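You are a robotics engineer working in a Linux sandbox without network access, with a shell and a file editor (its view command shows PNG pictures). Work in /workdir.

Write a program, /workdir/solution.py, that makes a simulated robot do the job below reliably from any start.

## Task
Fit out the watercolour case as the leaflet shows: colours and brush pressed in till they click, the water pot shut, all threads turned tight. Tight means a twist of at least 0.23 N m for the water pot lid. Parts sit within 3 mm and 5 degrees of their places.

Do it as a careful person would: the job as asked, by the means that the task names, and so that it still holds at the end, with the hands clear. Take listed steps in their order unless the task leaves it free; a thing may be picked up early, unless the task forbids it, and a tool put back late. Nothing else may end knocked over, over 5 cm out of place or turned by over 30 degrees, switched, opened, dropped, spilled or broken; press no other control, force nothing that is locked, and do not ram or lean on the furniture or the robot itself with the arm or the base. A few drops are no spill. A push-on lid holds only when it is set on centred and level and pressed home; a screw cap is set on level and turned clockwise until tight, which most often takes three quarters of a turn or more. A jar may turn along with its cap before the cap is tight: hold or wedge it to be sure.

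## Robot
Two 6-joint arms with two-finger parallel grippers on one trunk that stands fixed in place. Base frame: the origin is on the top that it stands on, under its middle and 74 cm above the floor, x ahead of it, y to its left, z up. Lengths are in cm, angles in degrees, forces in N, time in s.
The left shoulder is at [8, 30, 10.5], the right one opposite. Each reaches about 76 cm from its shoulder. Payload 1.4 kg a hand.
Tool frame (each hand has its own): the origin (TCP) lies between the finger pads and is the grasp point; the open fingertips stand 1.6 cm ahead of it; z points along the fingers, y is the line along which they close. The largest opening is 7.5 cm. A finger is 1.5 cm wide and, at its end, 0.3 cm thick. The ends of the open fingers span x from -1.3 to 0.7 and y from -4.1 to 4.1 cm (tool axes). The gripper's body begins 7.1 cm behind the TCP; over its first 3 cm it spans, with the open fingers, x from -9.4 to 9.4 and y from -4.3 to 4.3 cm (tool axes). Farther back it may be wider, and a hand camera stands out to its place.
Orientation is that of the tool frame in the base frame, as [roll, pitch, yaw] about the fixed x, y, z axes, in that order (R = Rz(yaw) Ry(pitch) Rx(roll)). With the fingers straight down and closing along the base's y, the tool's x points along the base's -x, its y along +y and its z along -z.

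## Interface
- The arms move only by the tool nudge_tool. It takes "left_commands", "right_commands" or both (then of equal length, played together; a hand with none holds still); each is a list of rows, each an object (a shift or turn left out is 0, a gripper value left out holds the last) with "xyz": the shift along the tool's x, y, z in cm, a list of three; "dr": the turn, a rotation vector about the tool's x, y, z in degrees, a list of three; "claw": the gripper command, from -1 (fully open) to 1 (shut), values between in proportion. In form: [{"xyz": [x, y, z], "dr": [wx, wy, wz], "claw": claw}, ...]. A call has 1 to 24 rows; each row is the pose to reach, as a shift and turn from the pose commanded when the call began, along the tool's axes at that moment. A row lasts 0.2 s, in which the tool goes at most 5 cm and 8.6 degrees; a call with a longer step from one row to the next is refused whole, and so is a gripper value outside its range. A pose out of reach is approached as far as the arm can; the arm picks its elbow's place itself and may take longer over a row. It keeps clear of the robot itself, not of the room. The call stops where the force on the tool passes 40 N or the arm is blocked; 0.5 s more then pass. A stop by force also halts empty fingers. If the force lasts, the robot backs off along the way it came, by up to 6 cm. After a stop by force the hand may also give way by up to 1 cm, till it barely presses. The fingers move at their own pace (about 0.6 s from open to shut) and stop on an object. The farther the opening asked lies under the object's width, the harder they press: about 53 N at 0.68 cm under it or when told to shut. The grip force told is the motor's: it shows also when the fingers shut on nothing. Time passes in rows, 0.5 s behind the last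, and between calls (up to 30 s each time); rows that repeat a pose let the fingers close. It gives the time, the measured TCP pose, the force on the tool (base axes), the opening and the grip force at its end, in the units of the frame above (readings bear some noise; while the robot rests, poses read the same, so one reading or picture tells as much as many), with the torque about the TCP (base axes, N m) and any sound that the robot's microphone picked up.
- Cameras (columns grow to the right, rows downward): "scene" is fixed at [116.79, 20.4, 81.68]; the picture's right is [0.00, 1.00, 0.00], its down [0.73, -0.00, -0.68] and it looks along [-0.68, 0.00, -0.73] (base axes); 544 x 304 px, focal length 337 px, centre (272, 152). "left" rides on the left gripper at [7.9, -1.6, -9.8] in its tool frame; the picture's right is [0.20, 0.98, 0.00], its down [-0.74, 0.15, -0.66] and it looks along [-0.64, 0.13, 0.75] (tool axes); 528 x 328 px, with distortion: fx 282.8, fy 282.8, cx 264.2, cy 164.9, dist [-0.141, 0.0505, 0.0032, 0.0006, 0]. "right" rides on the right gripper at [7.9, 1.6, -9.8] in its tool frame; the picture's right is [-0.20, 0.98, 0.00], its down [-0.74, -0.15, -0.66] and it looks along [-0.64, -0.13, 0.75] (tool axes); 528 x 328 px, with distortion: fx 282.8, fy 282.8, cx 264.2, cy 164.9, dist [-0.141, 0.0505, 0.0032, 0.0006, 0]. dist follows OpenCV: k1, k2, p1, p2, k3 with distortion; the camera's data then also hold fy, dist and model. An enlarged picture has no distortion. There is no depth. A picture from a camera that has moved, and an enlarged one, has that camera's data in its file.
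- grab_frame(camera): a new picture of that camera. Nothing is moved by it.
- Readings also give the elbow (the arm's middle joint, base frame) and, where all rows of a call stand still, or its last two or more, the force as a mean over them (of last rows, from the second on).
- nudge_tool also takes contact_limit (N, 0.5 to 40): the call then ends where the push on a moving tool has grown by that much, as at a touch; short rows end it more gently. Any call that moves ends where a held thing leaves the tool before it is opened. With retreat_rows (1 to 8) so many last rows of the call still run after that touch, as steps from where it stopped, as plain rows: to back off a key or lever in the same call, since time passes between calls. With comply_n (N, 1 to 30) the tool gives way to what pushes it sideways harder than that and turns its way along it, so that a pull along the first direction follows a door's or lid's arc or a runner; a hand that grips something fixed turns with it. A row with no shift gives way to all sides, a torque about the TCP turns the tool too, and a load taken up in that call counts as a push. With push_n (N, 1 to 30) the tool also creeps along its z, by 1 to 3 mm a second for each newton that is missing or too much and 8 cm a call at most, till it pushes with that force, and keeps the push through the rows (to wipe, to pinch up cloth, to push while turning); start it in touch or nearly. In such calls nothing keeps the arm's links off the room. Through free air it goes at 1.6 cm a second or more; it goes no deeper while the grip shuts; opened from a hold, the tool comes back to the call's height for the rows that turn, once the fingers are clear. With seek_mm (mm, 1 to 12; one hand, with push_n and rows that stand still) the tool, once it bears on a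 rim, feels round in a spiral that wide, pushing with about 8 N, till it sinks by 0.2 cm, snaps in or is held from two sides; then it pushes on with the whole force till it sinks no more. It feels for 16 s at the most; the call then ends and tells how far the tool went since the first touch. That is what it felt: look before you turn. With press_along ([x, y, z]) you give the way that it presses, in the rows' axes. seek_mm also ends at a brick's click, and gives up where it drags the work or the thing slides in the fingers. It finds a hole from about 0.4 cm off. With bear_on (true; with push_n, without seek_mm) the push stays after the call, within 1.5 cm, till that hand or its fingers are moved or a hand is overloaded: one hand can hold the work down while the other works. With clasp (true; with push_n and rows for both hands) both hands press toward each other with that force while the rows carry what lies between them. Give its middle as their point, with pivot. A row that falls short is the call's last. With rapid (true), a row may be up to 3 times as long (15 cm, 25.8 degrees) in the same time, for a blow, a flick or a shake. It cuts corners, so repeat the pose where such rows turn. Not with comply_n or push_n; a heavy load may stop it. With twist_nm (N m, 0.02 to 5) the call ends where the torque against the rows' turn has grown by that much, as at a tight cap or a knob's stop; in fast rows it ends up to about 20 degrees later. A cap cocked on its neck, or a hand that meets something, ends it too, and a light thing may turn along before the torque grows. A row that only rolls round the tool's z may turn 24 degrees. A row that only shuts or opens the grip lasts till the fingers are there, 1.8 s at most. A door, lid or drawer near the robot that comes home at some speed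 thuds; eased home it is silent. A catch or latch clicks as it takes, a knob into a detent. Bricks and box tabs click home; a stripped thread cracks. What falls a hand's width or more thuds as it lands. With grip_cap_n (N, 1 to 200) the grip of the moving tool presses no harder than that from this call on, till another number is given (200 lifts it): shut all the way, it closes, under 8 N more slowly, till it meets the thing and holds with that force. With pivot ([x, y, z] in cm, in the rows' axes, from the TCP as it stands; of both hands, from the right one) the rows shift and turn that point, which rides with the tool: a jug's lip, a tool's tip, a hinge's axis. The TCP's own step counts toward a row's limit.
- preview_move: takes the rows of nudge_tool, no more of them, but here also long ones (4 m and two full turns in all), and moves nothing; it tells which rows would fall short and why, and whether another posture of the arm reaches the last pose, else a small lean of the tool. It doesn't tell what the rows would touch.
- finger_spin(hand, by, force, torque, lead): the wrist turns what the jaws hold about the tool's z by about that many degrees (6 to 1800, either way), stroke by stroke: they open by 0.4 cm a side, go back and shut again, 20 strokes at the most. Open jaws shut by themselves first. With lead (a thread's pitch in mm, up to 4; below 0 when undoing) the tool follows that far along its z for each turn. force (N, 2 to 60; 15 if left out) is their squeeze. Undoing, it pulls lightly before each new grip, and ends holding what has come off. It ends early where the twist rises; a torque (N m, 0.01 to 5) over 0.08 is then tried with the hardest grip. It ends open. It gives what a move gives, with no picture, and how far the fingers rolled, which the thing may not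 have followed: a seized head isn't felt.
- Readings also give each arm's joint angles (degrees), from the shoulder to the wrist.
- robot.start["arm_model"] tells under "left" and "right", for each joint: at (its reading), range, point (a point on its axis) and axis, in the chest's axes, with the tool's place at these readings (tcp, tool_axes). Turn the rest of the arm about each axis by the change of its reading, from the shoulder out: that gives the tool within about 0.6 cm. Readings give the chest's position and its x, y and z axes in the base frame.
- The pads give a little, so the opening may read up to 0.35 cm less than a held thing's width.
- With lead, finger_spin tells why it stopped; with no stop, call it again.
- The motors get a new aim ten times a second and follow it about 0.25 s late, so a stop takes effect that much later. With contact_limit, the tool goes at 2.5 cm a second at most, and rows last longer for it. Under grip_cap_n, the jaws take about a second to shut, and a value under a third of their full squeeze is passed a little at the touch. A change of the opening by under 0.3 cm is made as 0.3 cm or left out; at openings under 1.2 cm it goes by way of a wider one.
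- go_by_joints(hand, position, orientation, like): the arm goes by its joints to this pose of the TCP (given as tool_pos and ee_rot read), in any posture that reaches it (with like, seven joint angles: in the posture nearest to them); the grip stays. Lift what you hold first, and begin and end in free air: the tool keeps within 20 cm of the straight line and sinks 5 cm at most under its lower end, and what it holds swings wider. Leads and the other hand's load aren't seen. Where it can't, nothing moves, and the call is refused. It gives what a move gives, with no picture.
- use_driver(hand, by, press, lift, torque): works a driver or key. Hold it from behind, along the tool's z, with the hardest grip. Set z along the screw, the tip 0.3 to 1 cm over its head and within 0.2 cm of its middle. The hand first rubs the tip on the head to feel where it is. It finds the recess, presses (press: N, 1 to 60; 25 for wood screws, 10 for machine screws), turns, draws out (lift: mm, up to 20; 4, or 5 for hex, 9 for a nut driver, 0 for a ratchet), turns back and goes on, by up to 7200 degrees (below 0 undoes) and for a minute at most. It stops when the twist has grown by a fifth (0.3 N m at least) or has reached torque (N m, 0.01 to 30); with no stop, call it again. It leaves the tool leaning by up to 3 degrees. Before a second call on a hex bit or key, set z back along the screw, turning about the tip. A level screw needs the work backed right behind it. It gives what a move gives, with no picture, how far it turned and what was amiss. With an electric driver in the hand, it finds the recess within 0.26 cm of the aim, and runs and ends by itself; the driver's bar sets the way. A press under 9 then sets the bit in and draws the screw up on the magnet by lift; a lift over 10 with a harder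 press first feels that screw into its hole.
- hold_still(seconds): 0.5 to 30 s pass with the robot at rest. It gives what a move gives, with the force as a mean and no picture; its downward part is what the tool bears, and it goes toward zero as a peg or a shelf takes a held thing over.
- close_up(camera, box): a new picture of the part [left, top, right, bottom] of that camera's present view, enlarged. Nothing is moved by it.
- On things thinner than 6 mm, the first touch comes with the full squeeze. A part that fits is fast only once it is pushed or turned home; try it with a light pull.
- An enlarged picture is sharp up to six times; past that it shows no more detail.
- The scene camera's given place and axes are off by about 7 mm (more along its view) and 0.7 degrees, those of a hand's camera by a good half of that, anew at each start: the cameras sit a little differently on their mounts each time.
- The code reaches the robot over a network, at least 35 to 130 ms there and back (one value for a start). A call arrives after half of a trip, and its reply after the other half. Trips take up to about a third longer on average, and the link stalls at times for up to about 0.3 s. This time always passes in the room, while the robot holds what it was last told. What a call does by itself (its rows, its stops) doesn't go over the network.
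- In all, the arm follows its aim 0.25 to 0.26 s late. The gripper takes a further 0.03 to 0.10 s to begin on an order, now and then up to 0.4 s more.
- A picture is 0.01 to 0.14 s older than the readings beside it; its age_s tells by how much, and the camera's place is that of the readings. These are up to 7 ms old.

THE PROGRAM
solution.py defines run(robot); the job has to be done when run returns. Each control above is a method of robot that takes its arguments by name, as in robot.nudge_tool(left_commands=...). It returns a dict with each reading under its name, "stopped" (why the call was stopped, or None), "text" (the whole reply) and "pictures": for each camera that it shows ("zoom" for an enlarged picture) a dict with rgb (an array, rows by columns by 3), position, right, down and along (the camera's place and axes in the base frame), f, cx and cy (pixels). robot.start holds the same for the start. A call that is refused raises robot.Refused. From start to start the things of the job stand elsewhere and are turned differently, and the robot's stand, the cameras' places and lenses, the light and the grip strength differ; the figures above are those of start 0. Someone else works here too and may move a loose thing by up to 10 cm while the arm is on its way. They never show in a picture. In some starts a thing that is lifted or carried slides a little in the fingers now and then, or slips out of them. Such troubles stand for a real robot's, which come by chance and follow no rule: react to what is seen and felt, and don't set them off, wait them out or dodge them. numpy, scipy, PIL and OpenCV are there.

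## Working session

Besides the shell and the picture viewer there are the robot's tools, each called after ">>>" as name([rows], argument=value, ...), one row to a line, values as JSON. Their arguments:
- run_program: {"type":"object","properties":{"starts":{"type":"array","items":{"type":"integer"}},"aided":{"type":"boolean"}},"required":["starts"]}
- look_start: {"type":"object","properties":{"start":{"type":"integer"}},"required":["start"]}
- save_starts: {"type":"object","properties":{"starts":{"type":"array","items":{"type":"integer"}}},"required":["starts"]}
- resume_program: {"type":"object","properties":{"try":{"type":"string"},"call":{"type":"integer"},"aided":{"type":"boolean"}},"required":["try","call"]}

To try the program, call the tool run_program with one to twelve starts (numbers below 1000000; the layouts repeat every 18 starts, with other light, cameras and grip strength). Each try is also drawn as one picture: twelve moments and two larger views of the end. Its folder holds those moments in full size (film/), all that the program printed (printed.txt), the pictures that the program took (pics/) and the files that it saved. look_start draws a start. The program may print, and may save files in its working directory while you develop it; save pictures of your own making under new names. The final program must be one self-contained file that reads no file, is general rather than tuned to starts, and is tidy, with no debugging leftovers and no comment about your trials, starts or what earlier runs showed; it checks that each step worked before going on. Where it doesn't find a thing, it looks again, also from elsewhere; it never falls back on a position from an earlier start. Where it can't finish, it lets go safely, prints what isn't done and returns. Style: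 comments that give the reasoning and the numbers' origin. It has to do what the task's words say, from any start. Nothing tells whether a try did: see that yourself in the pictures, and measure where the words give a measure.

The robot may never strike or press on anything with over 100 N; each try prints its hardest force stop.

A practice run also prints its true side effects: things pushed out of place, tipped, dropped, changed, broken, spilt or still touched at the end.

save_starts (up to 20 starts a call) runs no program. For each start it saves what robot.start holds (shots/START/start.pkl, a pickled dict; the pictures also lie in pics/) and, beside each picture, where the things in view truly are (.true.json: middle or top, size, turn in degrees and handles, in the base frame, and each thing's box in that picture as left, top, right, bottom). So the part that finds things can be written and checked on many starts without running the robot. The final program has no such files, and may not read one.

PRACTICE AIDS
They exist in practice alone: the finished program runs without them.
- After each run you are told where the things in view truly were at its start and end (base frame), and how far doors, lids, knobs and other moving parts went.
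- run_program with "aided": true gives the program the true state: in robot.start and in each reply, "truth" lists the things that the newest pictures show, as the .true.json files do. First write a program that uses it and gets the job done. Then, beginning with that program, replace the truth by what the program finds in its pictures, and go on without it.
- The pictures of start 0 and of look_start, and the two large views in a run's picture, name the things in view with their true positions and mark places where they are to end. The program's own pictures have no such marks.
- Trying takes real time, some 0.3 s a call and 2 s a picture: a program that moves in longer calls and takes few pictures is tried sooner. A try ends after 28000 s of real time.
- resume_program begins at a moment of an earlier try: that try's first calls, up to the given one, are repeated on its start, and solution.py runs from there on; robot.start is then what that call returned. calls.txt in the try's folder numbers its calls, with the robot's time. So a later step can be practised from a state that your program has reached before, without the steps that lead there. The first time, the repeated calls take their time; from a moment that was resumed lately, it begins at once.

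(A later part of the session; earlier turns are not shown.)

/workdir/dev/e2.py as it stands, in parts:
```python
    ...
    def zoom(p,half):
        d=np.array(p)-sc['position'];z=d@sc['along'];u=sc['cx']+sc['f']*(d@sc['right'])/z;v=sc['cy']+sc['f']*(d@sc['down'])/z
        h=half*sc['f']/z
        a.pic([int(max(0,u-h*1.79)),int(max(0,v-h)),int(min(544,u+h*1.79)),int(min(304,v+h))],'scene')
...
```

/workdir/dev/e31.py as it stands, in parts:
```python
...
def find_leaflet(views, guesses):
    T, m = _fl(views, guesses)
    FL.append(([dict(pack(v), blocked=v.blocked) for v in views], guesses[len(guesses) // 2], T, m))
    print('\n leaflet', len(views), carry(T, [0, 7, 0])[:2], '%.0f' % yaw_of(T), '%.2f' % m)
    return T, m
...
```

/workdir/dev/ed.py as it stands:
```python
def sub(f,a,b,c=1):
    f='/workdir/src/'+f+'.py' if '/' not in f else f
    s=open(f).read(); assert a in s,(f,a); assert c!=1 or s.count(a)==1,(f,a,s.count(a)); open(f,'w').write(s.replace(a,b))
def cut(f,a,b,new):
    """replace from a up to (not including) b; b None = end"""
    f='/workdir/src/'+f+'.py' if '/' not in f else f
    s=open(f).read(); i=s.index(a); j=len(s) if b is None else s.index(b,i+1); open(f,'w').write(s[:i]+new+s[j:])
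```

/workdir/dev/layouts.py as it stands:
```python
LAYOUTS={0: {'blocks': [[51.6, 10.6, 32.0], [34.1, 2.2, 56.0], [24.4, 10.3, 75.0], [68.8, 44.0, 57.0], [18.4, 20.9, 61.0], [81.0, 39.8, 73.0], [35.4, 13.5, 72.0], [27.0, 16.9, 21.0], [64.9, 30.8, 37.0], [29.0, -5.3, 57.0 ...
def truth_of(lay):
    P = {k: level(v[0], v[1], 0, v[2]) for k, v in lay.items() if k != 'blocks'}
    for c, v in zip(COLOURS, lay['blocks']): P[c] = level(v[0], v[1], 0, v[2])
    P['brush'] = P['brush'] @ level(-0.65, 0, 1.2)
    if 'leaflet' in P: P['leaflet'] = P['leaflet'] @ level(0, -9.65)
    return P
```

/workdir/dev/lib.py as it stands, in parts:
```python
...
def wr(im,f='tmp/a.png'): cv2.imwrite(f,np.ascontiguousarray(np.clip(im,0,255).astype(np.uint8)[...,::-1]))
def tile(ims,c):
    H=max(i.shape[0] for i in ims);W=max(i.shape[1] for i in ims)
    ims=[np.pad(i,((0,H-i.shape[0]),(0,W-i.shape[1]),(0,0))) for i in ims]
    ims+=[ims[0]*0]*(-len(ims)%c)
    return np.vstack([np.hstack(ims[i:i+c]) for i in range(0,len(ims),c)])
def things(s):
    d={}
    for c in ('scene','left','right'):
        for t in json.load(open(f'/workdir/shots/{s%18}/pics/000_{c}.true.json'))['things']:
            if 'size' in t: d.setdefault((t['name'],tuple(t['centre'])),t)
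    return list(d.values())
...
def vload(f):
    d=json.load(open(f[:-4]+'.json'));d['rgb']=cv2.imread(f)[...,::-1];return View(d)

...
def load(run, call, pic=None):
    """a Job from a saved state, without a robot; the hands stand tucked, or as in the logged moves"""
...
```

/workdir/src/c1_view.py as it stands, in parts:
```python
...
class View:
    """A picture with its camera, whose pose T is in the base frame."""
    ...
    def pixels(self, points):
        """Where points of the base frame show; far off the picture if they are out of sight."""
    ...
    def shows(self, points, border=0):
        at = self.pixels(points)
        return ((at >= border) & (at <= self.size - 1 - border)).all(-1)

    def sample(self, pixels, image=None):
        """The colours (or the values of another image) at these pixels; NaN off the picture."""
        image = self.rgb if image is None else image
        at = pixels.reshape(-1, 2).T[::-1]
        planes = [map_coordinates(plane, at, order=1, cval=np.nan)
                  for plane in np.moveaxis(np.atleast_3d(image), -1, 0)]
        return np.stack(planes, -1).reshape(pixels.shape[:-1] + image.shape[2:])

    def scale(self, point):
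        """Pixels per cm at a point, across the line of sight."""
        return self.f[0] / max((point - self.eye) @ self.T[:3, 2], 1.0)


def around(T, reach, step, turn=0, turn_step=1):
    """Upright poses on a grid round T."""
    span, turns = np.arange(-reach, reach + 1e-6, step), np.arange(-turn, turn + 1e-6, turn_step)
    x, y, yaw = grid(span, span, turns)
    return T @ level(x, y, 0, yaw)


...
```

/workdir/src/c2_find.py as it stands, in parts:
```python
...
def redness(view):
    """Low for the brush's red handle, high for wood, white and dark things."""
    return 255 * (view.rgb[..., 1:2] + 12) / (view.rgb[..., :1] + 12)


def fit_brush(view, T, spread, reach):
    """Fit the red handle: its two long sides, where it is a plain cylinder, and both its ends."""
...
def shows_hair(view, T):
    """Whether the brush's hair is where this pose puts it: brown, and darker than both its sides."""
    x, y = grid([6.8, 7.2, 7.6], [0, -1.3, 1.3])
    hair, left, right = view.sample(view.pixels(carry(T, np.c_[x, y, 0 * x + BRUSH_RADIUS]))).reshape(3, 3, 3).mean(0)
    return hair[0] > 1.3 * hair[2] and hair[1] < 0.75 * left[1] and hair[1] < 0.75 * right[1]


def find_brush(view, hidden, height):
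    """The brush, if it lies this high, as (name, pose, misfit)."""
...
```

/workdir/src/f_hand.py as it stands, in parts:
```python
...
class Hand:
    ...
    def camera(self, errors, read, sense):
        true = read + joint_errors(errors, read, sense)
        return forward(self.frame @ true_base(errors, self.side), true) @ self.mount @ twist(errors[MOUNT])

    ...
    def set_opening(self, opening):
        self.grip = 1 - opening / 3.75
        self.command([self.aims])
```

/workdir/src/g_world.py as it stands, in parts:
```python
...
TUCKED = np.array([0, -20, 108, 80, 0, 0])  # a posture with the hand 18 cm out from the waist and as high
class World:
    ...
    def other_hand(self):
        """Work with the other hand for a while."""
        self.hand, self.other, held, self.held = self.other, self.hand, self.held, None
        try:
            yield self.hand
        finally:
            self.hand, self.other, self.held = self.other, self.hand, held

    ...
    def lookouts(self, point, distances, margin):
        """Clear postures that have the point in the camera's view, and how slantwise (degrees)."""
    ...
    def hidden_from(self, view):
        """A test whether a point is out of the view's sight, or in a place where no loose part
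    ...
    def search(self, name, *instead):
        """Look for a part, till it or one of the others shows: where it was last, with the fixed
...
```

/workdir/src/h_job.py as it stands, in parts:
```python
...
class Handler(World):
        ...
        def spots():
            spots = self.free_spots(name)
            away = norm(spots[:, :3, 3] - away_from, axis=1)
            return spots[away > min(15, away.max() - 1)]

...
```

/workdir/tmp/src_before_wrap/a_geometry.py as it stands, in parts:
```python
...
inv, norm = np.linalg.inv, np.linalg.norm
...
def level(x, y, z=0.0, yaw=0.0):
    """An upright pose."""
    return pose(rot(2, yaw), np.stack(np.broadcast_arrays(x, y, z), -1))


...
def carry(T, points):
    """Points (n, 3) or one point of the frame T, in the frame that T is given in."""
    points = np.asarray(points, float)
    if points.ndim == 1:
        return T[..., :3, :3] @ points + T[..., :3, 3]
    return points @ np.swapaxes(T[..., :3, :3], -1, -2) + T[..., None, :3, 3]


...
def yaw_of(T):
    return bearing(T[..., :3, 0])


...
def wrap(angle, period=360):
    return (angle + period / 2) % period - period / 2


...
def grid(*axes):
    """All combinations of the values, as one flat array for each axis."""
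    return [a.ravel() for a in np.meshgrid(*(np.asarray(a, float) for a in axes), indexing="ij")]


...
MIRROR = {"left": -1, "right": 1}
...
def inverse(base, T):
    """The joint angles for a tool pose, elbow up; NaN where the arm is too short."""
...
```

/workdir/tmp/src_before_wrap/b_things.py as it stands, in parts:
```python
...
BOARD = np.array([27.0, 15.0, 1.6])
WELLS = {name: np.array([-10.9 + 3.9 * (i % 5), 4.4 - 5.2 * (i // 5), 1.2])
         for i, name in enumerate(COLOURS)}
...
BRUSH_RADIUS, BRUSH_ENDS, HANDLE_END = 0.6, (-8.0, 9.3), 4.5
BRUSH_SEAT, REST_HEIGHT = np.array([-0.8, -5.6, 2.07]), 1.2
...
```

View /workdir/tmp/a.png

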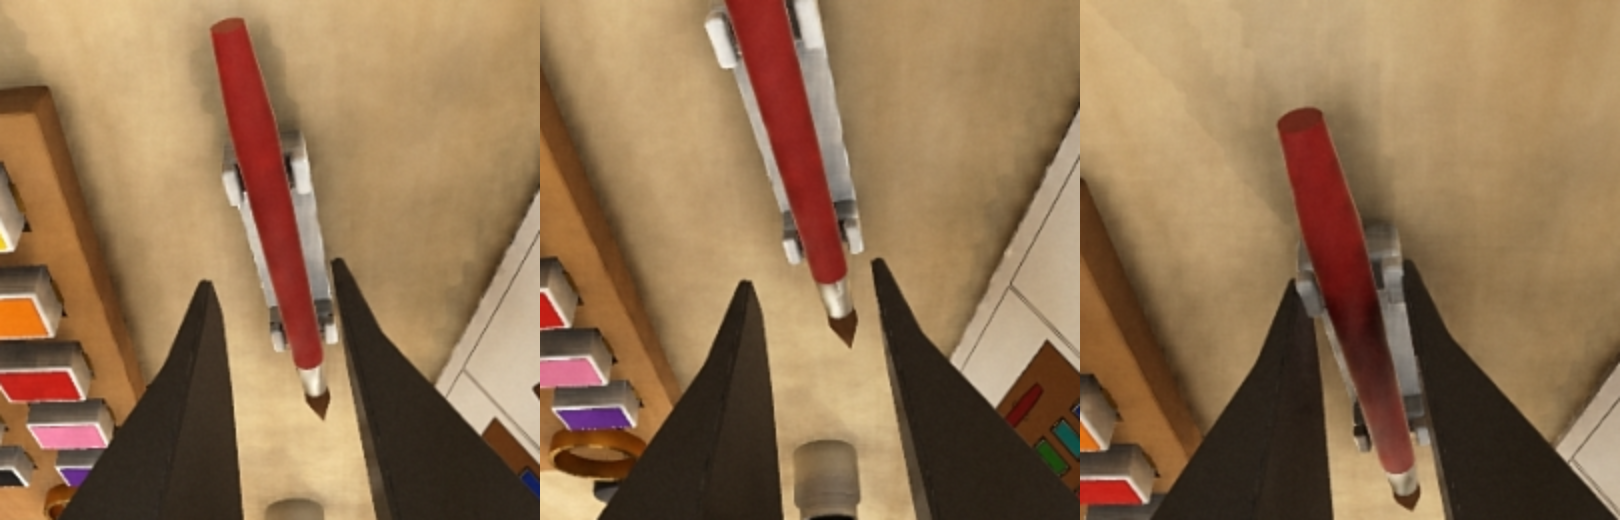

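```bash
cd /workdir; cat > tmp/q55.py <<'EOF'
exec(open('dev/lib.py').read())
w = load('077_start500', 431); h = w.hand
for f in sorted(glob.glob('runs/075_start500/pics/*_right.png'))[1:]:
    a = vload(f); q = inverse(h.nominal, a.T @ inv(h.mount)); a.T = h.camera(h.errors, q, 0*q)
    for n,T,m in find_brush(a, w.hidden_from(a), 1.2):
        fit = fit_brush(a, T, (1, 1, 0.5, 0, 0.5, 5), 4)
        print(f[-13:], T[:2,3], '%.0f m%.2f'%(yaw_of(T), m), 'ends', fit.agree[32:37].sum(), fit.agree[37:].sum(), 'dist %.0f'%norm(a.eye-T[:3,3]))
for run in ('077_start500',):
    w = load(run, 465)
    w.hand.read = TUCKED + [0,0,0,0,0,0]
    with w.other_hand():
      for lf in (w.things['leaflet'], w.things['leaflet'] @ level(22,0,0,-8) @ level(-22,0)):
        w.things['leaflet'] = lf
        p = carry(w.things['case'], np.mean(list(WELLS.values()), axis=0))
        for d, st in (((20, 24, 28), 48), ((22, 28, 36, 44), 62), ((28, 34, 40, 46, 52), 66)):
            Q, s = w.lookouts(p, d, 3.5); print(d, len(Q), (s<st).sum())
EOF
./py tmp/q55.py
```

```text
037_right.png [ 54.45 -25.24] -38 m0.33 ends 0 0 dist 27
037_right.png [ 54.42 -25.21] -38 m0.31 ends 0 0 dist 27
037_right.png [ 54.42 -25.22] -38 m0.33 ends 0 0 dist 27
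041_right.png [ 53.86 -24.51] -37 m0.00 ends 5 5 dist 28
041_right.png [ 53.86 -24.51] -37 m0.00 ends 5 5 dist 28
041_right.png [ 53.86 -24.51] -37 m0.00 ends 5 5 dist 28
056_right.png [ 51.08 -22.79] 142 m0.36 ends 5 0 dist 22
447_right.png [ 53.64 -24.76] -38 m0.14 ends 0 5 dist 18
447_right.png [ 53.64 -24.76] -38 m0.14 ends 0 5 dist 18
(20, 24, 28) 7 0
(22, 28, 36, 44) 30 7
(28, 34, 40, 46, 52) 60 28
(20, 24, 28) 7 0
(22, 28, 36, 44) 34 7
(28, 34, 40, 46, 52) 65 28
```

```bash
cd /workdir; cat > tmp/q56.py <<'EOF'
exec(open('dev/lib.py').read())
w = load('077_start500', 431); h = w.hand; ims=[]
for f in ('056','436','041'):
    a = vload(f'runs/075_start500/pics/{f}_right.png'); q = inverse(h.nominal, a.T @ inv(h.mount)); a.T = h.camera(h.errors, q, 0*q)
    im = cv2.resize(a.rgb.astype(np.uint8),None,fx=1.3,fy=1.3)
    for T,col in ((level(51.08,-22.79,1.2,142),(0,0,255)),(level(53.8,-24.7,1.2,-38),(0,255,0))):
        x, y = grid([5.2, 5.8, 6.8, 7.2, 7.6], [0, -1.3, 1.3])
        P = carry(T, np.c_[x, y, 0 * x + BRUSH_RADIUS])
        for p in (a.pixels(P)+.5)*1.3: cv2.circle(im,tuple(int(k) for k in p),1,col,-1)
        print(f, yaw_of(T), a.sample(a.pixels(P)).reshape(5,9).round().tolist())
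    ims.append(im)
wr(tile(ims,3))
EOF
./py tmp/q56.py
```

```text
056 142.0 [[60.0, 22.0, 15.0, 140.0, 116.0, 82.0, 162.0, 135.0, 95.0], [107.0, 85.0, 59.0, 149.0, 122.0, 87.0, 166.0, 137.0, 99.0], [113.0, 90.0, 61.0, 156.0, 130.0, 93.0, 154.0, 127.0, 88.0], [112.0, 93.0, 71.0, 163.0, 135.0, 96.0, 147.0, 121.0, 85.0], [76.0, 34.0, 97.0, 160.0, 133.0, 96.0, 77.0, 42.0, 81.0]]
056 -38.0 [[145.0, 77.0, 62.0, 207.0, 183.0, 135.0, 66.0, 49.0, 33.0], [163.0, 138.0, 116.0, 208.0, 184.0, 137.0, 64.0, 48.0, 33.0], [172.0, 154.0, 132.0, 206.0, 182.0, 134.0, 63.0, 48.0, 32.0], [137.0, 113.0, 90.0, 200.0, 176.0, 128.0, 63.0, 48.0, 32.0], [84.0, 55.0, 28.0, 195.0, 170.0, 124.0, 61.0, 46.0, 29.0]]
436 142.0 [[197.0, 168.0, 128.0, nan, nan, nan, 217.0, 186.0, 138.0], [nan, nan, nan, nan, nan, nan, nan, nan, nan], [nan, nan, nan, nan, nan, nan, nan, nan, nan], [nan, nan, nan, nan, nan, nan, nan, nan, nan], [nan, nan, nan, nan, nan, nan, nan, nan, nan]]
436 -38.0 [[211.0, 178.0, 158.0, 212.0, 178.0, 129.0, 143.0, 118.0, 82.0], [246.0, 234.0, 212.0, 210.0, 178.0, 128.0, 171.0, 145.0, 108.0], [213.0, 196.0, 171.0, 222.0, 191.0, 139.0, 196.0, 167.0, 126.0], [79.0, 50.0, 27.0, 230.0, 200.0, 148.0, 210.0, 180.0, 139.0], [82.0, 49.0, 24.0, 231.0, 202.0, 150.0, 214.0, 184.0, 140.0]]
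041 142.0 [[209.0, 182.0, 133.0, 209.0, 179.0, 129.0, 209.0, 185.0, 140.0], [212.0, 186.0, 137.0, 207.0, 179.0, 128.0, 197.0, 170.0, 127.0], [231.0, 210.0, 230.0, 214.0, 187.0, 135.0, 234.0, 221.0, 207.0], [115.0, 51.0, 153.0, 212.0, 186.0, 133.0, 102.0, 46.0, 135.0], [114.0, 50.0, 152.0, 213.0, 186.0, 136.0, 111.0, 52.0, 147.0]]
041 -38.0 [[124.0, 100.0, 68.0, 184.0, 152.0, 109.0, 154.0, 131.0, 102.0], [140.0, 116.0, 84.0, 189.0, 157.0, 112.0, 168.0, 144.0, 111.0], [68.0, 37.0, 16.0, 206.0, 176.0, 127.0, 181.0, 152.0, 113.0], [72.0, 40.0, 19.0, 211.0, 182.0, 133.0, 173.0, 141.0, 102.0], [74.0, 40.0, 18.0, 211.0, 181.0, 133.0, 144.0, 113.0, 76.0]]
```

View /workdir/tmp/a.png

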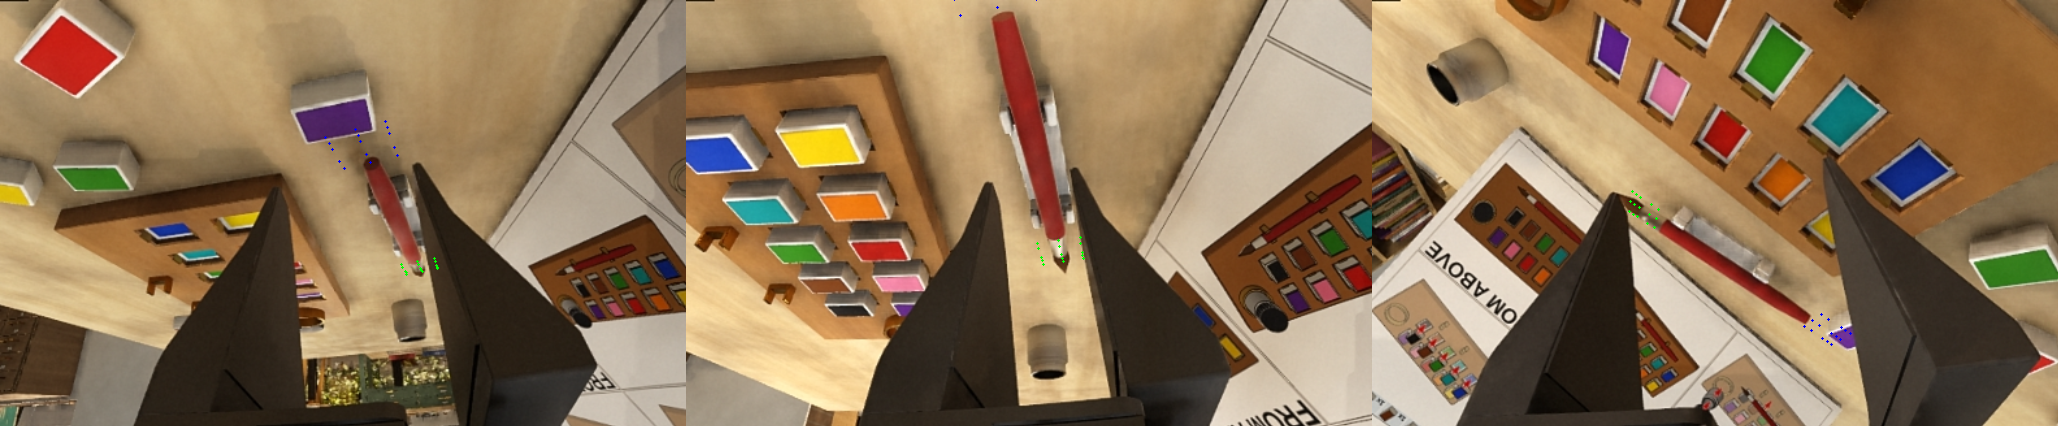

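```bash
cd /workdir; cat > tmp/q57.py <<'EOF'
exec(open('dev/lib.py').read())
import os, multiprocessing as mp
XS = np.arange(4.8, 9.3, 0.4)
def cands(view, true):
    out, length = [], HANDLE_END - BRUSH_ENDS[0]
    mid = carry(true, [-1.75, 0, 0])
    if not view.shows(mid): return out
    for _, flat in spots(view, redness(view)[..., 0], (90, 110, 130), 1.8, (8, 32)):
        centre, sides, angle = cv2.minAreaRect(flat)
        if abs(max(sides) / length - 1) > 0.18 or min(sides) > 2.8 or norm(np.array(centre) - mid[:2]) > 6: continue
        for turn in (0, 180):
            handle = level(*centre, 1.2, angle + 90 * (sides[0] < sides[1]) + turn)
            fit = fit_brush(view, handle @ level(1.75, 0), (1, 1, 0.5, 0, 0.5, 5), 4)
            if fit.share > 0.6:
                x, y = grid(XS, [0, -1.3, 1.3, -0.9, 0.9])
                S = view.sample(view.pixels(carry(fit.T, np.c_[x, y, 0 * x + 0.6]))).reshape(-1, 5, 3)
                out.append((abs(wrap(yaw_of(fit.T) - yaw_of(true))) < 90, shows_hair(view, fit.T), S, fit.agree[32:37].sum(), fit.agree[37:].sum(), view.scale(mid)))
        break
    return out
def one(d):
    s = int(d.split('start')[1]); true = truth_of(LAYOUTS[s % 18])['brush']; out = []
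    if os.path.exists(d + '/log.pkl'):
        for k, l in enumerate(pickle.load(open(d + '/log.pkl', 'rb'))):
            if l[0] == 'pic' and len(l) > 8 and l[5] and 'brush' in l[5] and abs(l[5]['brush'][2, 3] - 1.2) < .1:
                out += [(d, k, *c) for c in cands(View(l[1]), true)]
    for f in sorted(glob.glob(d + '/pics/*zoom.png'))[:16]:
        out += [(d, os.path.basename(f), *c) for c in cands(vload(f), true)]
    return out
D = [d for d in sorted(glob.glob('runs/0*')) if int(d[5:8]) >= 30]
with mp.Pool(2) as p: R = sum(p.map(one, D), [])
pickle.dump(R, open('tmp/hair.pkl', 'wb'))
for z in (0, 1):
    r = [x for x in R if isinstance(x[1], str) == z]
    print('zoom' if z else 'hand', 'true', sum(x[2] for x in r), 'seen', sum(x[2] and x[3] for x in r), 'flipped', sum(not x[2] for x in r), 'fooled', sum(not x[2] and x[3] for x in r))
EOF
time ./py tmp/q57.py
```

```text
hand true 484 seen 260 flipped 460 fooled 1
zoom true 146 seen 122 flipped 145 fooled 4
real	0m22.635s
user	0m32.849s
sys	0m4.746s
```

```bash
cd /workdir; cat > tmp/q58.py <<'EOF'
import pickle, numpy as np, warnings
warnings.simplefilter('ignore'); np.set_printoptions(precision=2,suppress=True,linewidth=170)
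R = pickle.load(open('tmp/hair.pkl','rb')); XS = np.arange(4.8, 9.3, 0.4)
S = np.array([r[4] for r in R]); true = np.array([r[2] for r in R]); zoom = np.array([isinstance(r[1],str) for r in R])
print(XS)
for z in (0,1):
  for t in (1,0):
    s = S[(true==t)&(zoom==z)]
    side = np.maximum(s[:,:,1,1], s[:,:,2,1])
    print('zoom',z,'true',t); print(' g/side',np.nanmedian(s[:,:,0,1]/side,0)); print(' g/r   ',np.nanmedian(s[:,:,0,1]/s[:,:,0,0],0)); print(' b/r   ',np.nanmedian(s[:,:,0,2]/s[:,:,0,0],0))
for r in R:
    if not r[2] and r[3]: print(r[0],r[1],r[4][5:9,:3].reshape(4,9).round().astype(int).tolist(), r[5:7])
def ev(name, sc):
    sc = np.nan_to_num(sc, nan=-9); f = np.sort(sc[~true])[::-1][:4]
    print(name, 'worst false', f, 'recall hand/zoom', [[round(float((sc[true&(zoom==z)] > f[0]+m).mean()),2) for z in (0,1)] for m in (0,0.05,0.1)])
r,g,b = np.moveaxis(S,-1,0)
for lo,hi in ((5,8),(6,9),(6,8),(7,9)):
  for nm,side in (('min',np.minimum(g[:,:,1],g[:,:,2])),('max',np.maximum(g[:,:,1],g[:,:,2]))):
    dark = 1-g[:,:,0]/side
    brown = (g[:,:,0]<0.8*r[:,:,0])&(g[:,:,0]>0.45*r[:,:,0])&(b[:,:,0]<0.8*g[:,:,0])
    ev(f'{lo}{hi} {nm} med brown', np.median((dark*brown)[:,lo:hi],1))
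    ev(f'{lo}{hi} {nm} min brown', np.min((dark*brown)[:,lo:hi],1))
EOF
./py tmp/q58.py
```

```text
[4.8 5.2 5.6 6.  6.4 6.8 7.2 7.6 8.  8.4 8.8 9.2]
zoom 0 true 1
 g/side [0.3  0.4  0.52 0.57 0.59 0.56 0.44 0.34 0.32 0.33 0.42 0.73]
 g/r    [0.33 0.58 0.79 0.83 0.84 0.82 0.78 0.67 0.63 0.64 0.72 0.8 ]
 b/r    [0.27 0.46 0.62 0.67 0.67 0.64 0.57 0.4  0.33 0.33 0.42 0.57]
zoom 0 true 0
 g/side [0.24 0.6  0.93 0.95 0.96 0.97 0.97 0.98 0.98 0.98 0.98 0.98]
 g/r    [0.29 0.7  0.83 0.84 0.85 0.85 0.85 0.86 0.86 0.86 0.86 0.86]
 b/r    [0.21 0.5  0.61 0.62 0.63 0.63 0.64 0.64 0.65 0.65 0.64 0.64]
zoom 1 true 1
 g/side [0.46 0.48 0.48 0.48 0.32 0.31 0.31 0.31 0.31 0.29 0.31 0.7 ]
 g/r    [0.8  0.82 0.82 0.82 0.62 0.59 0.59 0.59 0.6  0.6  0.61 0.78]
 b/r    [0.57 0.6  0.6  0.6  0.35 0.3  0.29 0.3  0.3  0.28 0.25 0.51]
zoom 1 true 0
 g/side [0.97 0.97 0.97 0.97 0.97 0.97 0.97 0.96 0.96 0.96 0.97 0.97]
 g/r    [0.81 0.83 0.84 0.84 0.83 0.83 0.84 0.83 0.83 0.84 0.83 0.84]
 b/r    [0.59 0.61 0.62 0.62 0.63 0.63 0.64 0.64 0.63 0.63 0.63 0.62]
runs/063_start209 0 [[120, 31, 24, 159, 128, 94, 91, 71, 52], [89, 35, 23, 158, 129, 95, 129, 100, 70], [153, 122, 90, 161, 130, 95, 135, 107, 76], [163, 133, 99, 168, 136, 101, 150, 121, 88]] (np.int64(0), np.int64(0))
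runs/074_start416 123_zoom.png [[26, 21, 15, 120, 94, 59, 34, 28, 23], [6, 3, 1, 46, 32, 20, 16, 12, 9], [7, 5, 3, 55, 45, 37, 2, 1, 2], [3, 2, 0, 40, 32, 26, 1, 1, 0]] (np.int64(0), np.int64(0))
runs/074_start416 125_zoom.png [[26, 18, 13, 197, 162, 117, 34, 28, 20], [15, 9, 6, 41, 25, 9, 26, 20, 17], [6, 3, 2, 50, 41, 33, 4, 2, 2], [5, 3, 2, 50, 43, 36, 1, 1, 1]] (np.int64(0), np.int64(0))
runs/075_start504 009_zoom.png [[207, 169, 121, 208, 167, 118, 204, 162, 114], [158, 129, 93, 213, 169, 120, 202, 163, 115], [56, 43, 32, 213, 177, 132, 206, 168, 118], [57, 46, 35, 58, 40, 26, 208, 169, 122]] (np.int64(0), np.int64(5))
runs/075_start504 010_zoom.png [[213, 175, 128, 206, 166, 116, 202, 167, 116], [67, 42, 20, 205, 164, 114, 203, 166, 114], [54, 41, 30, 145, 116, 84, 205, 166, 116], [57, 44, 36, 57, 47, 39, 218, 179, 132]] (np.int64(5), np.int64(0))
58 min med brown worst false [0.64 0.37 0.25 0.19] recall hand/zoom [[0.14, 0.16], [0.07, 0.02], [0.02, 0.0]]
58 min min brown worst false [0.1  0.09 0.01 0.  ] recall hand/zoom [[0.18, 0.79], [0.18, 0.79], [0.18, 0.79]]
58 max med brown worst false [0.89 0.89 0.79 0.78] recall hand/zoom [[0.0, 0.0], [0.0, 0.0], [0.0, 0.0]]
58 max min brown worst false [0.65 0.59 0.27 0.21] recall hand/zoom [[0.12, 0.6], [0.07, 0.23], [0.02, 0.0]]
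69 min med brown worst false [0.64 0.11 0.09 0.02] recall hand/zoom [[0.25, 0.23], [0.11, 0.04], [0.04, 0.0]]
69 min min brown worst false [ 0.09  0.01 -0.   -0.  ] recall hand/zoom [[0.34, 0.83], [0.34, 0.83], [0.34, 0.83]]
69 max med brown worst false [0.93 0.91 0.76 0.75] recall hand/zoom [[0.0, 0.0], [0.0, 0.0], [0.0, 0.0]]
69 max min brown worst false [0.89 0.65 0.24 0.21] recall hand/zoom [[0.0, 0.0], [0.0, 0.0], [0.0, 0.0]]
68 min med brown worst false [0.69 0.37 0.14 0.11] recall hand/zoom [[0.08, 0.03], [0.02, 0.0], [0.0, 0.0]]
68 min min brown worst false [0.64 0.11 0.09 0.01] recall hand/zoom [[0.12, 0.14], [0.05, 0.02], [0.01, 0.0]]
68 max med brown worst false [0.9  0.79 0.77 0.76] recall hand/zoom [[0.0, 0.0], [0.0, 0.0], [0.0, 0.0]]
68 max min brown worst false [0.89 0.76 0.74 0.7 ] recall hand/zoom [[0.0, 0.0], [0.0, 0.0], [0.0, 0.0]]
79 min med brown worst false [0.32 0.3  0.15 0.1 ] recall hand/zoom [[0.52, 0.84], [0.52, 0.83], [0.52, 0.83]]
79 min min brown worst false [0.09 0.01 0.01 0.01] recall hand/zoom [[0.53, 0.83], [0.52, 0.83], [0.52, 0.83]]
79 max med brown worst false [0.94 0.91 0.76 0.74] recall hand/zoom [[0.0, 0.0], [0.0, 0.0], [0.0, 0.0]]
79 max min brown worst false [0.93 0.89 0.73 0.71] recall hand/zoom [[0.0, 0.0], [0.0, 0.0], [0.0, 0.0]]
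```

```bash
cd /workdir; cat > tmp/edit8.py <<'EOF'
import sys; sys.path.insert(0, 'dev')
from ed import sub, cut
sub('c2_find', '''    """Whether the brush's hair is where this pose puts it: brown, and darker than both its sides."""
    x, y = grid([6.8, 7.2, 7.6], [0, -1.3, 1.3])
    hair, left, right = view.sample(view.pixels(carry(T, np.c_[x, y, 0 * x + BRUSH_RADIUS]))).reshape(3, 3, 3).mean(0)
    return hair[0] > 1.3 * hair[2] and hair[1] < 0.75 * left[1] and hair[1] < 0.75 * right[1]
''', '''    """Whether the brush's hair is where this pose puts it; the handle looks alike from both ends.
    The hair is brown (its green is 0.6 of its red) and a third as bright as the table on both sides."""
    y, x = grid([0, -1.3, 1.3], [7.6, 8.0])
    hair, left, right = view.sample(view.pixels(carry(T, np.c_[x, y, 0 * x + BRUSH_RADIUS]))).reshape(3, 2, 3)
    red, green, blue = hair.T
    return np.all([0.45 * red < green, green < 0.8 * red, blue < 0.8 * green,
                   green < 0.7 * np.minimum(left, right)[:, 1]])
''')
sub('h_job', '''                    self.things[name] = fit.T
                    break
''', '''                    reverse = fit.T @ level(HANDLE_END + BRUSH_ENDS[0], 0, 0, 180)
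                    self.things[name] = reverse if name == "brush" and shows_hair(self.view, reverse) else fit.T
                    break
''')
sub('h_job', '''            hand.set_opening(width + self.OPEN)
            if name == "brush" and self.things[name][2, 3] < BOARD[2]:
                # One picture hardly tells whether it lies on its rest or on the table, so try the other.
                self.brush_height = self.things[name][2, 3] = REST_HEIGHT - self.brush_height
            raise''', '''            if name == "brush" and self.things[name][2, 3] < BOARD[2]:
                # One picture hardly tells whether it lies on its rest or on the table. Fingers that
                # stop early have met the rest; fingers that shut have passed over a brush on the table.
                self.brush_height = self.things[name][2, 3] = REST_HEIGHT * (hand.opening > width)
                if norm((self.things.get("rest", self.things[name]) - self.things[name])[:2, 3]) < 2:
                    self.things.pop("rest", None)  # it is noted anew with the brush, if that lies on it
            hand.set_opening(width + self.OPEN)
            raise''')
sub('g_world', '''        # The leaflet stands about 24 cm behind the case; only if it isn't there, search the whole table.
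        leaflet, match = find_leaflet([scene], around(case @ level(5, 24), 16, 2, 30, 6))
        if match < 0.4:
            leaflet = find_leaflet([scene], around(level(35, 0), 54, 3, 180, 12))[0]
''', '''        # The leaflet stands about 24 cm behind the case. Half hidden it still matches by over 0.5,
        # and by chance other things do by 0.45; only then is the whole table searched.
        behind = around(case @ level(0, 24), 26, 2, 30, 6)
        leaflet, match = find_leaflet([scene], behind)
        if match < 0.5:
            anywhere, best = find_leaflet([scene], around(level(35, 0), 54, 3, 180, 12))
            leaflet = anywhere if best > match + 0.1 else leaflet
''')
sub('g_world', '''        guesses = around(self.things["leaflet"], 10, 2, 18, 6)
''', '''        guesses = np.r_[around(self.things["leaflet"], 10, 2, 18, 6), behind]
''')
EOF
python3 tmp/edit8.py; cat > tmp/q59.py <<'EOF'
exec(open('dev/lib.py').read())
import os, re
done = {}
for d in sorted(glob.glob('runs/0[5-7]*'), reverse=True):
    s = int(d.split('start')[1]) % 18
    m = os.path.exists(d+'/printed.txt') and re.search(r'== (\d+) \d+ ready_other_hand', open(d+'/printed.txt').read())
    if not m or s in done or not os.path.exists(f'{d}/state_{int(m[1]):04d}.pkl'): continue
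    try: w = load(d[5:], int(m[1]))
    except Exception as e: continue
    w.hand.read = TUCKED + [-40*MIRROR[w.hand.side],0,0,0,0,0]
    with w.other_hand():
        p = carry(w.things['case'], np.mean(list(WELLS.values()), axis=0)); o = []
        for dd, st in (((20, 24, 28), 48), ((22, 28, 36, 44), 62), ((24, 28, 32, 36, 40, 44, 48), 62), ((24, 28, 32, 36, 40, 44, 48), 65)):
            Q, sl = w.lookouts(p, dd, 3.5); o.append(int((sl<st).sum()))
    done[s] = o
for s in sorted(done): print(s, done[s])
EOF
./py tmp/q59.py; ./py tmp/q55.py | head -12
```

```text
0 [6, 32, 68, 86]
1 [6, 33, 70, 88]
2 [6, 37, 76, 94]
3 [6, 35, 74, 88]
4 [1, 25, 53, 71]
5 [6, 33, 71, 89]
6 [28, 76, 122, 134]
7 [29, 76, 125, 137]
8 [6, 34, 70, 88]
9 [6, 37, 80, 98]
10 [31, 75, 120, 132]
11 [6, 31, 68, 81]
12 [5, 33, 68, 86]
13 [6, 35, 76, 91]
14 [0, 21, 44, 59]
15 [17, 67, 125, 143]
16 [6, 33, 71, 90]
17 [6, 32, 70, 89]
037_right.png [ 54.45 -25.24] -38 m0.33 ends 0 0 dist 27
037_right.png [ 54.42 -25.21] -38 m0.31 ends 0 0 dist 27
037_right.png [ 54.42 -25.22] -38 m0.33 ends 0 0 dist 27
436_right.png [ 53.7  -24.71] -38 m0.21 ends 0 5 dist 19
436_right.png [ 53.7  -24.71] -38 m0.21 ends 0 5 dist 19
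447_right.png [ 53.64 -24.76] -38 m0.14 ends 0 5 dist 18
447_right.png [ 53.64 -24.76] -38 m0.14 ends 0 5 dist 18
(20, 24, 28) 7 0
(22, 28, 36, 44) 30 7
(28, 34, 40, 46, 52) 60 28
(20, 24, 28) 7 0
(22, 28, 36, 44) 34 7
```

```bash
cd /workdir && ls && grep -n "def calibrate" -A 90 src/g_world.py
```

```text
__pycache__
dev
mk
mkfinal
pics
py
runs
shots
solution.py
src
start0
tmp
259:    def calibrate(self):
260-        """Look at the case from postures that differ as much as they can, and fit the arm's errors
261-        such that all pictures agree on a case that lies on the table. Gives the pictures, and the
262-        case's first and last pose in this arm's map."""
263-        hand, last = self.hand, self.things["case"]
264-        for distances, steepest in (((20, 24, 28), 48), ((22, 28, 36, 44), 62)):
265-            Q, slant = self.lookouts(carry(last, np.mean(list(WELLS.values()), axis=0)), distances, 3.5)
266-            Q, weight = Q[slant < steepest], np.array([2, 2, 2, 1, 1, 0.5])
267-            if len(Q) >= 20:
268-                break
269-        if len(Q) < 7:
270-            raise Trouble("no room to look at the case")
271-        chosen = [Q[norm(Q - np.median(Q, axis=0), axis=1).argmin()]]
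272-        while len(chosen) < min(len(Q), 12):
273-            chosen.append(Q[norm((Q[:, None] - np.array(chosen)) * weight, axis=2).min(1).argmax()])
274-        sights, views, spare, chosen, split = [], [], chosen[7:], chosen[:7], 0
275-        while len(sights) < 7 + 2 * (split > 0) and chosen + spare and (sights or len(chosen) > 2):
276-            pool = chosen or spare
277-            self.travel(pool.pop(norm(np.array(pool) - hand.q, axis=1).argmin() if sights else 0), 3.0)
278-            self.robot.hold_still(seconds=0.5)  # till the errors are known, the moves can't be paced by them
279-            view = hand.look()
280-            if (case := self.sight_of_case(view, last)) is not None:
281-                sights.append((hand.read, hand.sense, case))
282-                views.append(view)
283-                # Someone may move the case meanwhile: try that between any two of the pictures.
284-                _, split, hand.errors, first, last = min(
285-                    (hand.fit(sights, split) for split in range(len(sights))), key=lambda f: f[0])
286-        if len(sights) < 5:
287-            raise Trouble("the hand's camera does not find the case")
288-        for view, (read, sense, _) in zip(views, sights):
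289-            view.T = hand.camera(hand.errors, read, sense)
290-        return views, first, last
291-
292-    def survey(self):
293-        """Find the things with the fixed camera, then with the arm that is nearer to the case."""
294-        self.scene_error = np.eye(4)
295-        scene = self.scene_view()
296-        # The camera's mount is off; the foot plates show by what angle.
297-        right, down = np.degrees(find_foot_plates(scene) / scene.f)
298-        self.scene_error = scene.T @ twist([0, 0, 0, down, -right, 0]) @ inv(scene.T)
299-        scene.T = self.scene_error @ scene.T
300-        case = find_case(scene, level(35, 0), 50, 180)[0]
301-        self.hand, self.other = sorted(self.hands.values(), key=lambda h: norm(case[:3, 3] - WAIST[h.side]))
302-        # The leaflet stands about 24 cm behind the case. Half hidden it still matches by over 0.5,
303-        # and by chance other things do by 0.45; only then is the whole table searched.
304-        behind = around(case @ level(0, 24), 26, 2, 30, 6)
305-        leaflet, match = find_leaflet([scene], behind)
306-        if match < 0.5:
307-            anywhere, best = find_leaflet([scene], around(level(35, 0), 54, 3, 180, 12))
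308-            leaflet = anywhere if best > match + 0.1 else leaflet
309-        self.things = {"case": case, "leaflet": leaflet}
310-        self.note(self.scene_tiles(scene))
311-        with self.other_hand():
312-            self.tuck()
313-        views, first, self.things["case"] = self.calibrate()
314-        # The fixed camera is off by more than the hand's, unless the case was moved in between.
315-        if norm(first[:3, 3] - case[:3, 3]) < 2.5:
316-            shift = pose(p=first[:3, 3] - case[:3, 3])
317-            self.things.update({name: shift @ T for name, T in self.things.items() if name != "case"})
318-            self.scene_error, scene.T = shift @ self.scene_error, shift @ scene.T
319-        # The arms have moved, so the fixed camera now sees other parts of the leaflet.
320-        guesses = np.r_[around(self.things["leaflet"], 10, 2, 18, 6), behind]
321-        self.things["leaflet"] = find_leaflet([scene, self.scene_view()], guesses)[0]
322-        self.note(views)
323-        self.outline_table()
324-        for name in COLOURS + ["brush"] + self.round:
325-            if name not in self.things:
326-                with contextlib.suppress(Trouble):
327-                    self.search(name)
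328-        self.outline_table()
329-
330-    def over_table(self, points):
331-        """How far points lie inside the known part of the table."""
332-        return np.array([cv2.pointPolygonTest(self.table, plain(p[:2]), True) for p in points])
333-
334-    def outline_table(self):
335-        """The table's edges are not known, but between the things that stand on it there is table."""
336-        corners = np.array(grid([-0.5, 0.5], [-0.5, 0.5], [0])).T
337-        self.table = cv2.convexHull(np.concatenate(
338-            [[T[:3, 3] for T in self.things.values()], carry(self.things["case"], corners * BOARD)]
339-            + [at + corners * [*FOOT_PLATE, 0] for at in WAIST.values()])[:, :2].astype(np.float32))
```

```bash
cd /workdir && cat mkfinal && cat dev/ed.py && cat tmp/edit8.py | head -40 && wc -l src/*.py solution.py
```

```text
#!/bin/sh
cd /workdir; cat src/*.py | grep -v 'DEBUG(' | python3 -c "import sys; print(sys.stdin.read().rstrip())" > solution.py; python3 -m py_compile solution.py
def sub(f,a,b,c=1):
    f='/workdir/src/'+f+'.py' if '/' not in f else f
    s=open(f).read(); assert a in s,(f,a); assert c!=1 or s.count(a)==1,(f,a,s.count(a)); open(f,'w').write(s.replace(a,b))
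def cut(f,a,b,new):
    """replace from a up to (not including) b; b None = end"""
    f='/workdir/src/'+f+'.py' if '/' not in f else f
    s=open(f).read(); i=s.index(a); j=len(s) if b is None else s.index(b,i+1); open(f,'w').write(s[:i]+new+s[j:])
import sys; sys.path.insert(0, 'dev')
from ed import sub, cut
sub('c2_find', '''    """Whether the brush's hair is where this pose puts it: brown, and darker than both its sides."""
    x, y = grid([6.8, 7.2, 7.6], [0, -1.3, 1.3])
    hair, left, right = view.sample(view.pixels(carry(T, np.c_[x, y, 0 * x + BRUSH_RADIUS]))).reshape(3, 3, 3).mean(0)
    return hair[0] > 1.3 * hair[2] and hair[1] < 0.75 * left[1] and hair[1] < 0.75 * right[1]
''', '''    """Whether the brush's hair is where this pose puts it; the handle looks alike from both ends.
    The hair is brown (its green is 0.6 of its red) and a third as bright as the table on both sides."""
    y, x = grid([0, -1.3, 1.3], [7.6, 8.0])
    hair, left, right = view.sample(view.pixels(carry(T, np.c_[x, y, 0 * x + BRUSH_RADIUS]))).reshape(3, 2, 3)
    red, green, blue = hair.T
    return np.all([0.45 * red < green, green < 0.8 * red, blue < 0.8 * green,
                   green < 0.7 * np.minimum(left, right)[:, 1]])
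''')
sub('h_job', '''                    self.things[name] = fit.T
                    break
''', '''                    reverse = fit.T @ level(HANDLE_END + BRUSH_ENDS[0], 0, 0, 180)
                    self.things[name] = reverse if name == "brush" and shows_hair(self.view, reverse) else fit.T
                    break
''')
sub('h_job', '''            hand.set_opening(width + self.OPEN)
            if name == "brush" and self.things[name][2, 3] < BOARD[2]:
                # One picture hardly tells whether it lies on its rest or on the table, so try the other.
                self.brush_height = self.things[name][2, 3] = REST_HEIGHT - self.brush_height
            raise''', '''            if name == "brush" and self.things[name][2, 3] < BOARD[2]:
                # One picture hardly tells whether it lies on its rest or on the table. Fingers that
                # stop early have met the rest; fingers that shut have passed over a brush on the table.
                self.brush_height = self.things[name][2, 3] = REST_HEIGHT * (hand.opening > width)
                if norm((self.things.get("rest", self.things[name]) - self.things[name])[:2, 3]) < 2:
                    self.things.pop("rest", None)  # it is noted anew with the brush, if that lies on it
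            hand.set_opening(width + self.OPEN)
            raise''')
sub('g_world', '''        # The leaflet stands about 24 cm behind the case; only if it isn't there, search the whole table.
        leaflet, match = find_leaflet([scene], around(case @ level(5, 24), 16, 2, 30, 6))
        if match < 0.4:
            leaflet = find_leaflet([scene], around(level(35, 0), 54, 3, 180, 12))[0]
''', '''        # The leaflet stands about 24 cm behind the case. Half hidden it still matches by over 0.5,
        # and by chance other things do by 0.45; only then is the whole table searched.
        behind = around(case @ level(0, 24), 26, 2, 30, 6)
        leaflet, match = find_leaflet([scene], behind)
   172 src/a_geometry.py
    68 src/b_things.py
   123 src/c1_view.py
   339 src/c2_find.py
    61 src/c3_held.py
   142 src/e_plan.py
   276 src/f_hand.py
   339 src/g_world.py
   372 src/h_job.py
   429 src/i_job.py
  2304 solution.py
  4625 total
```

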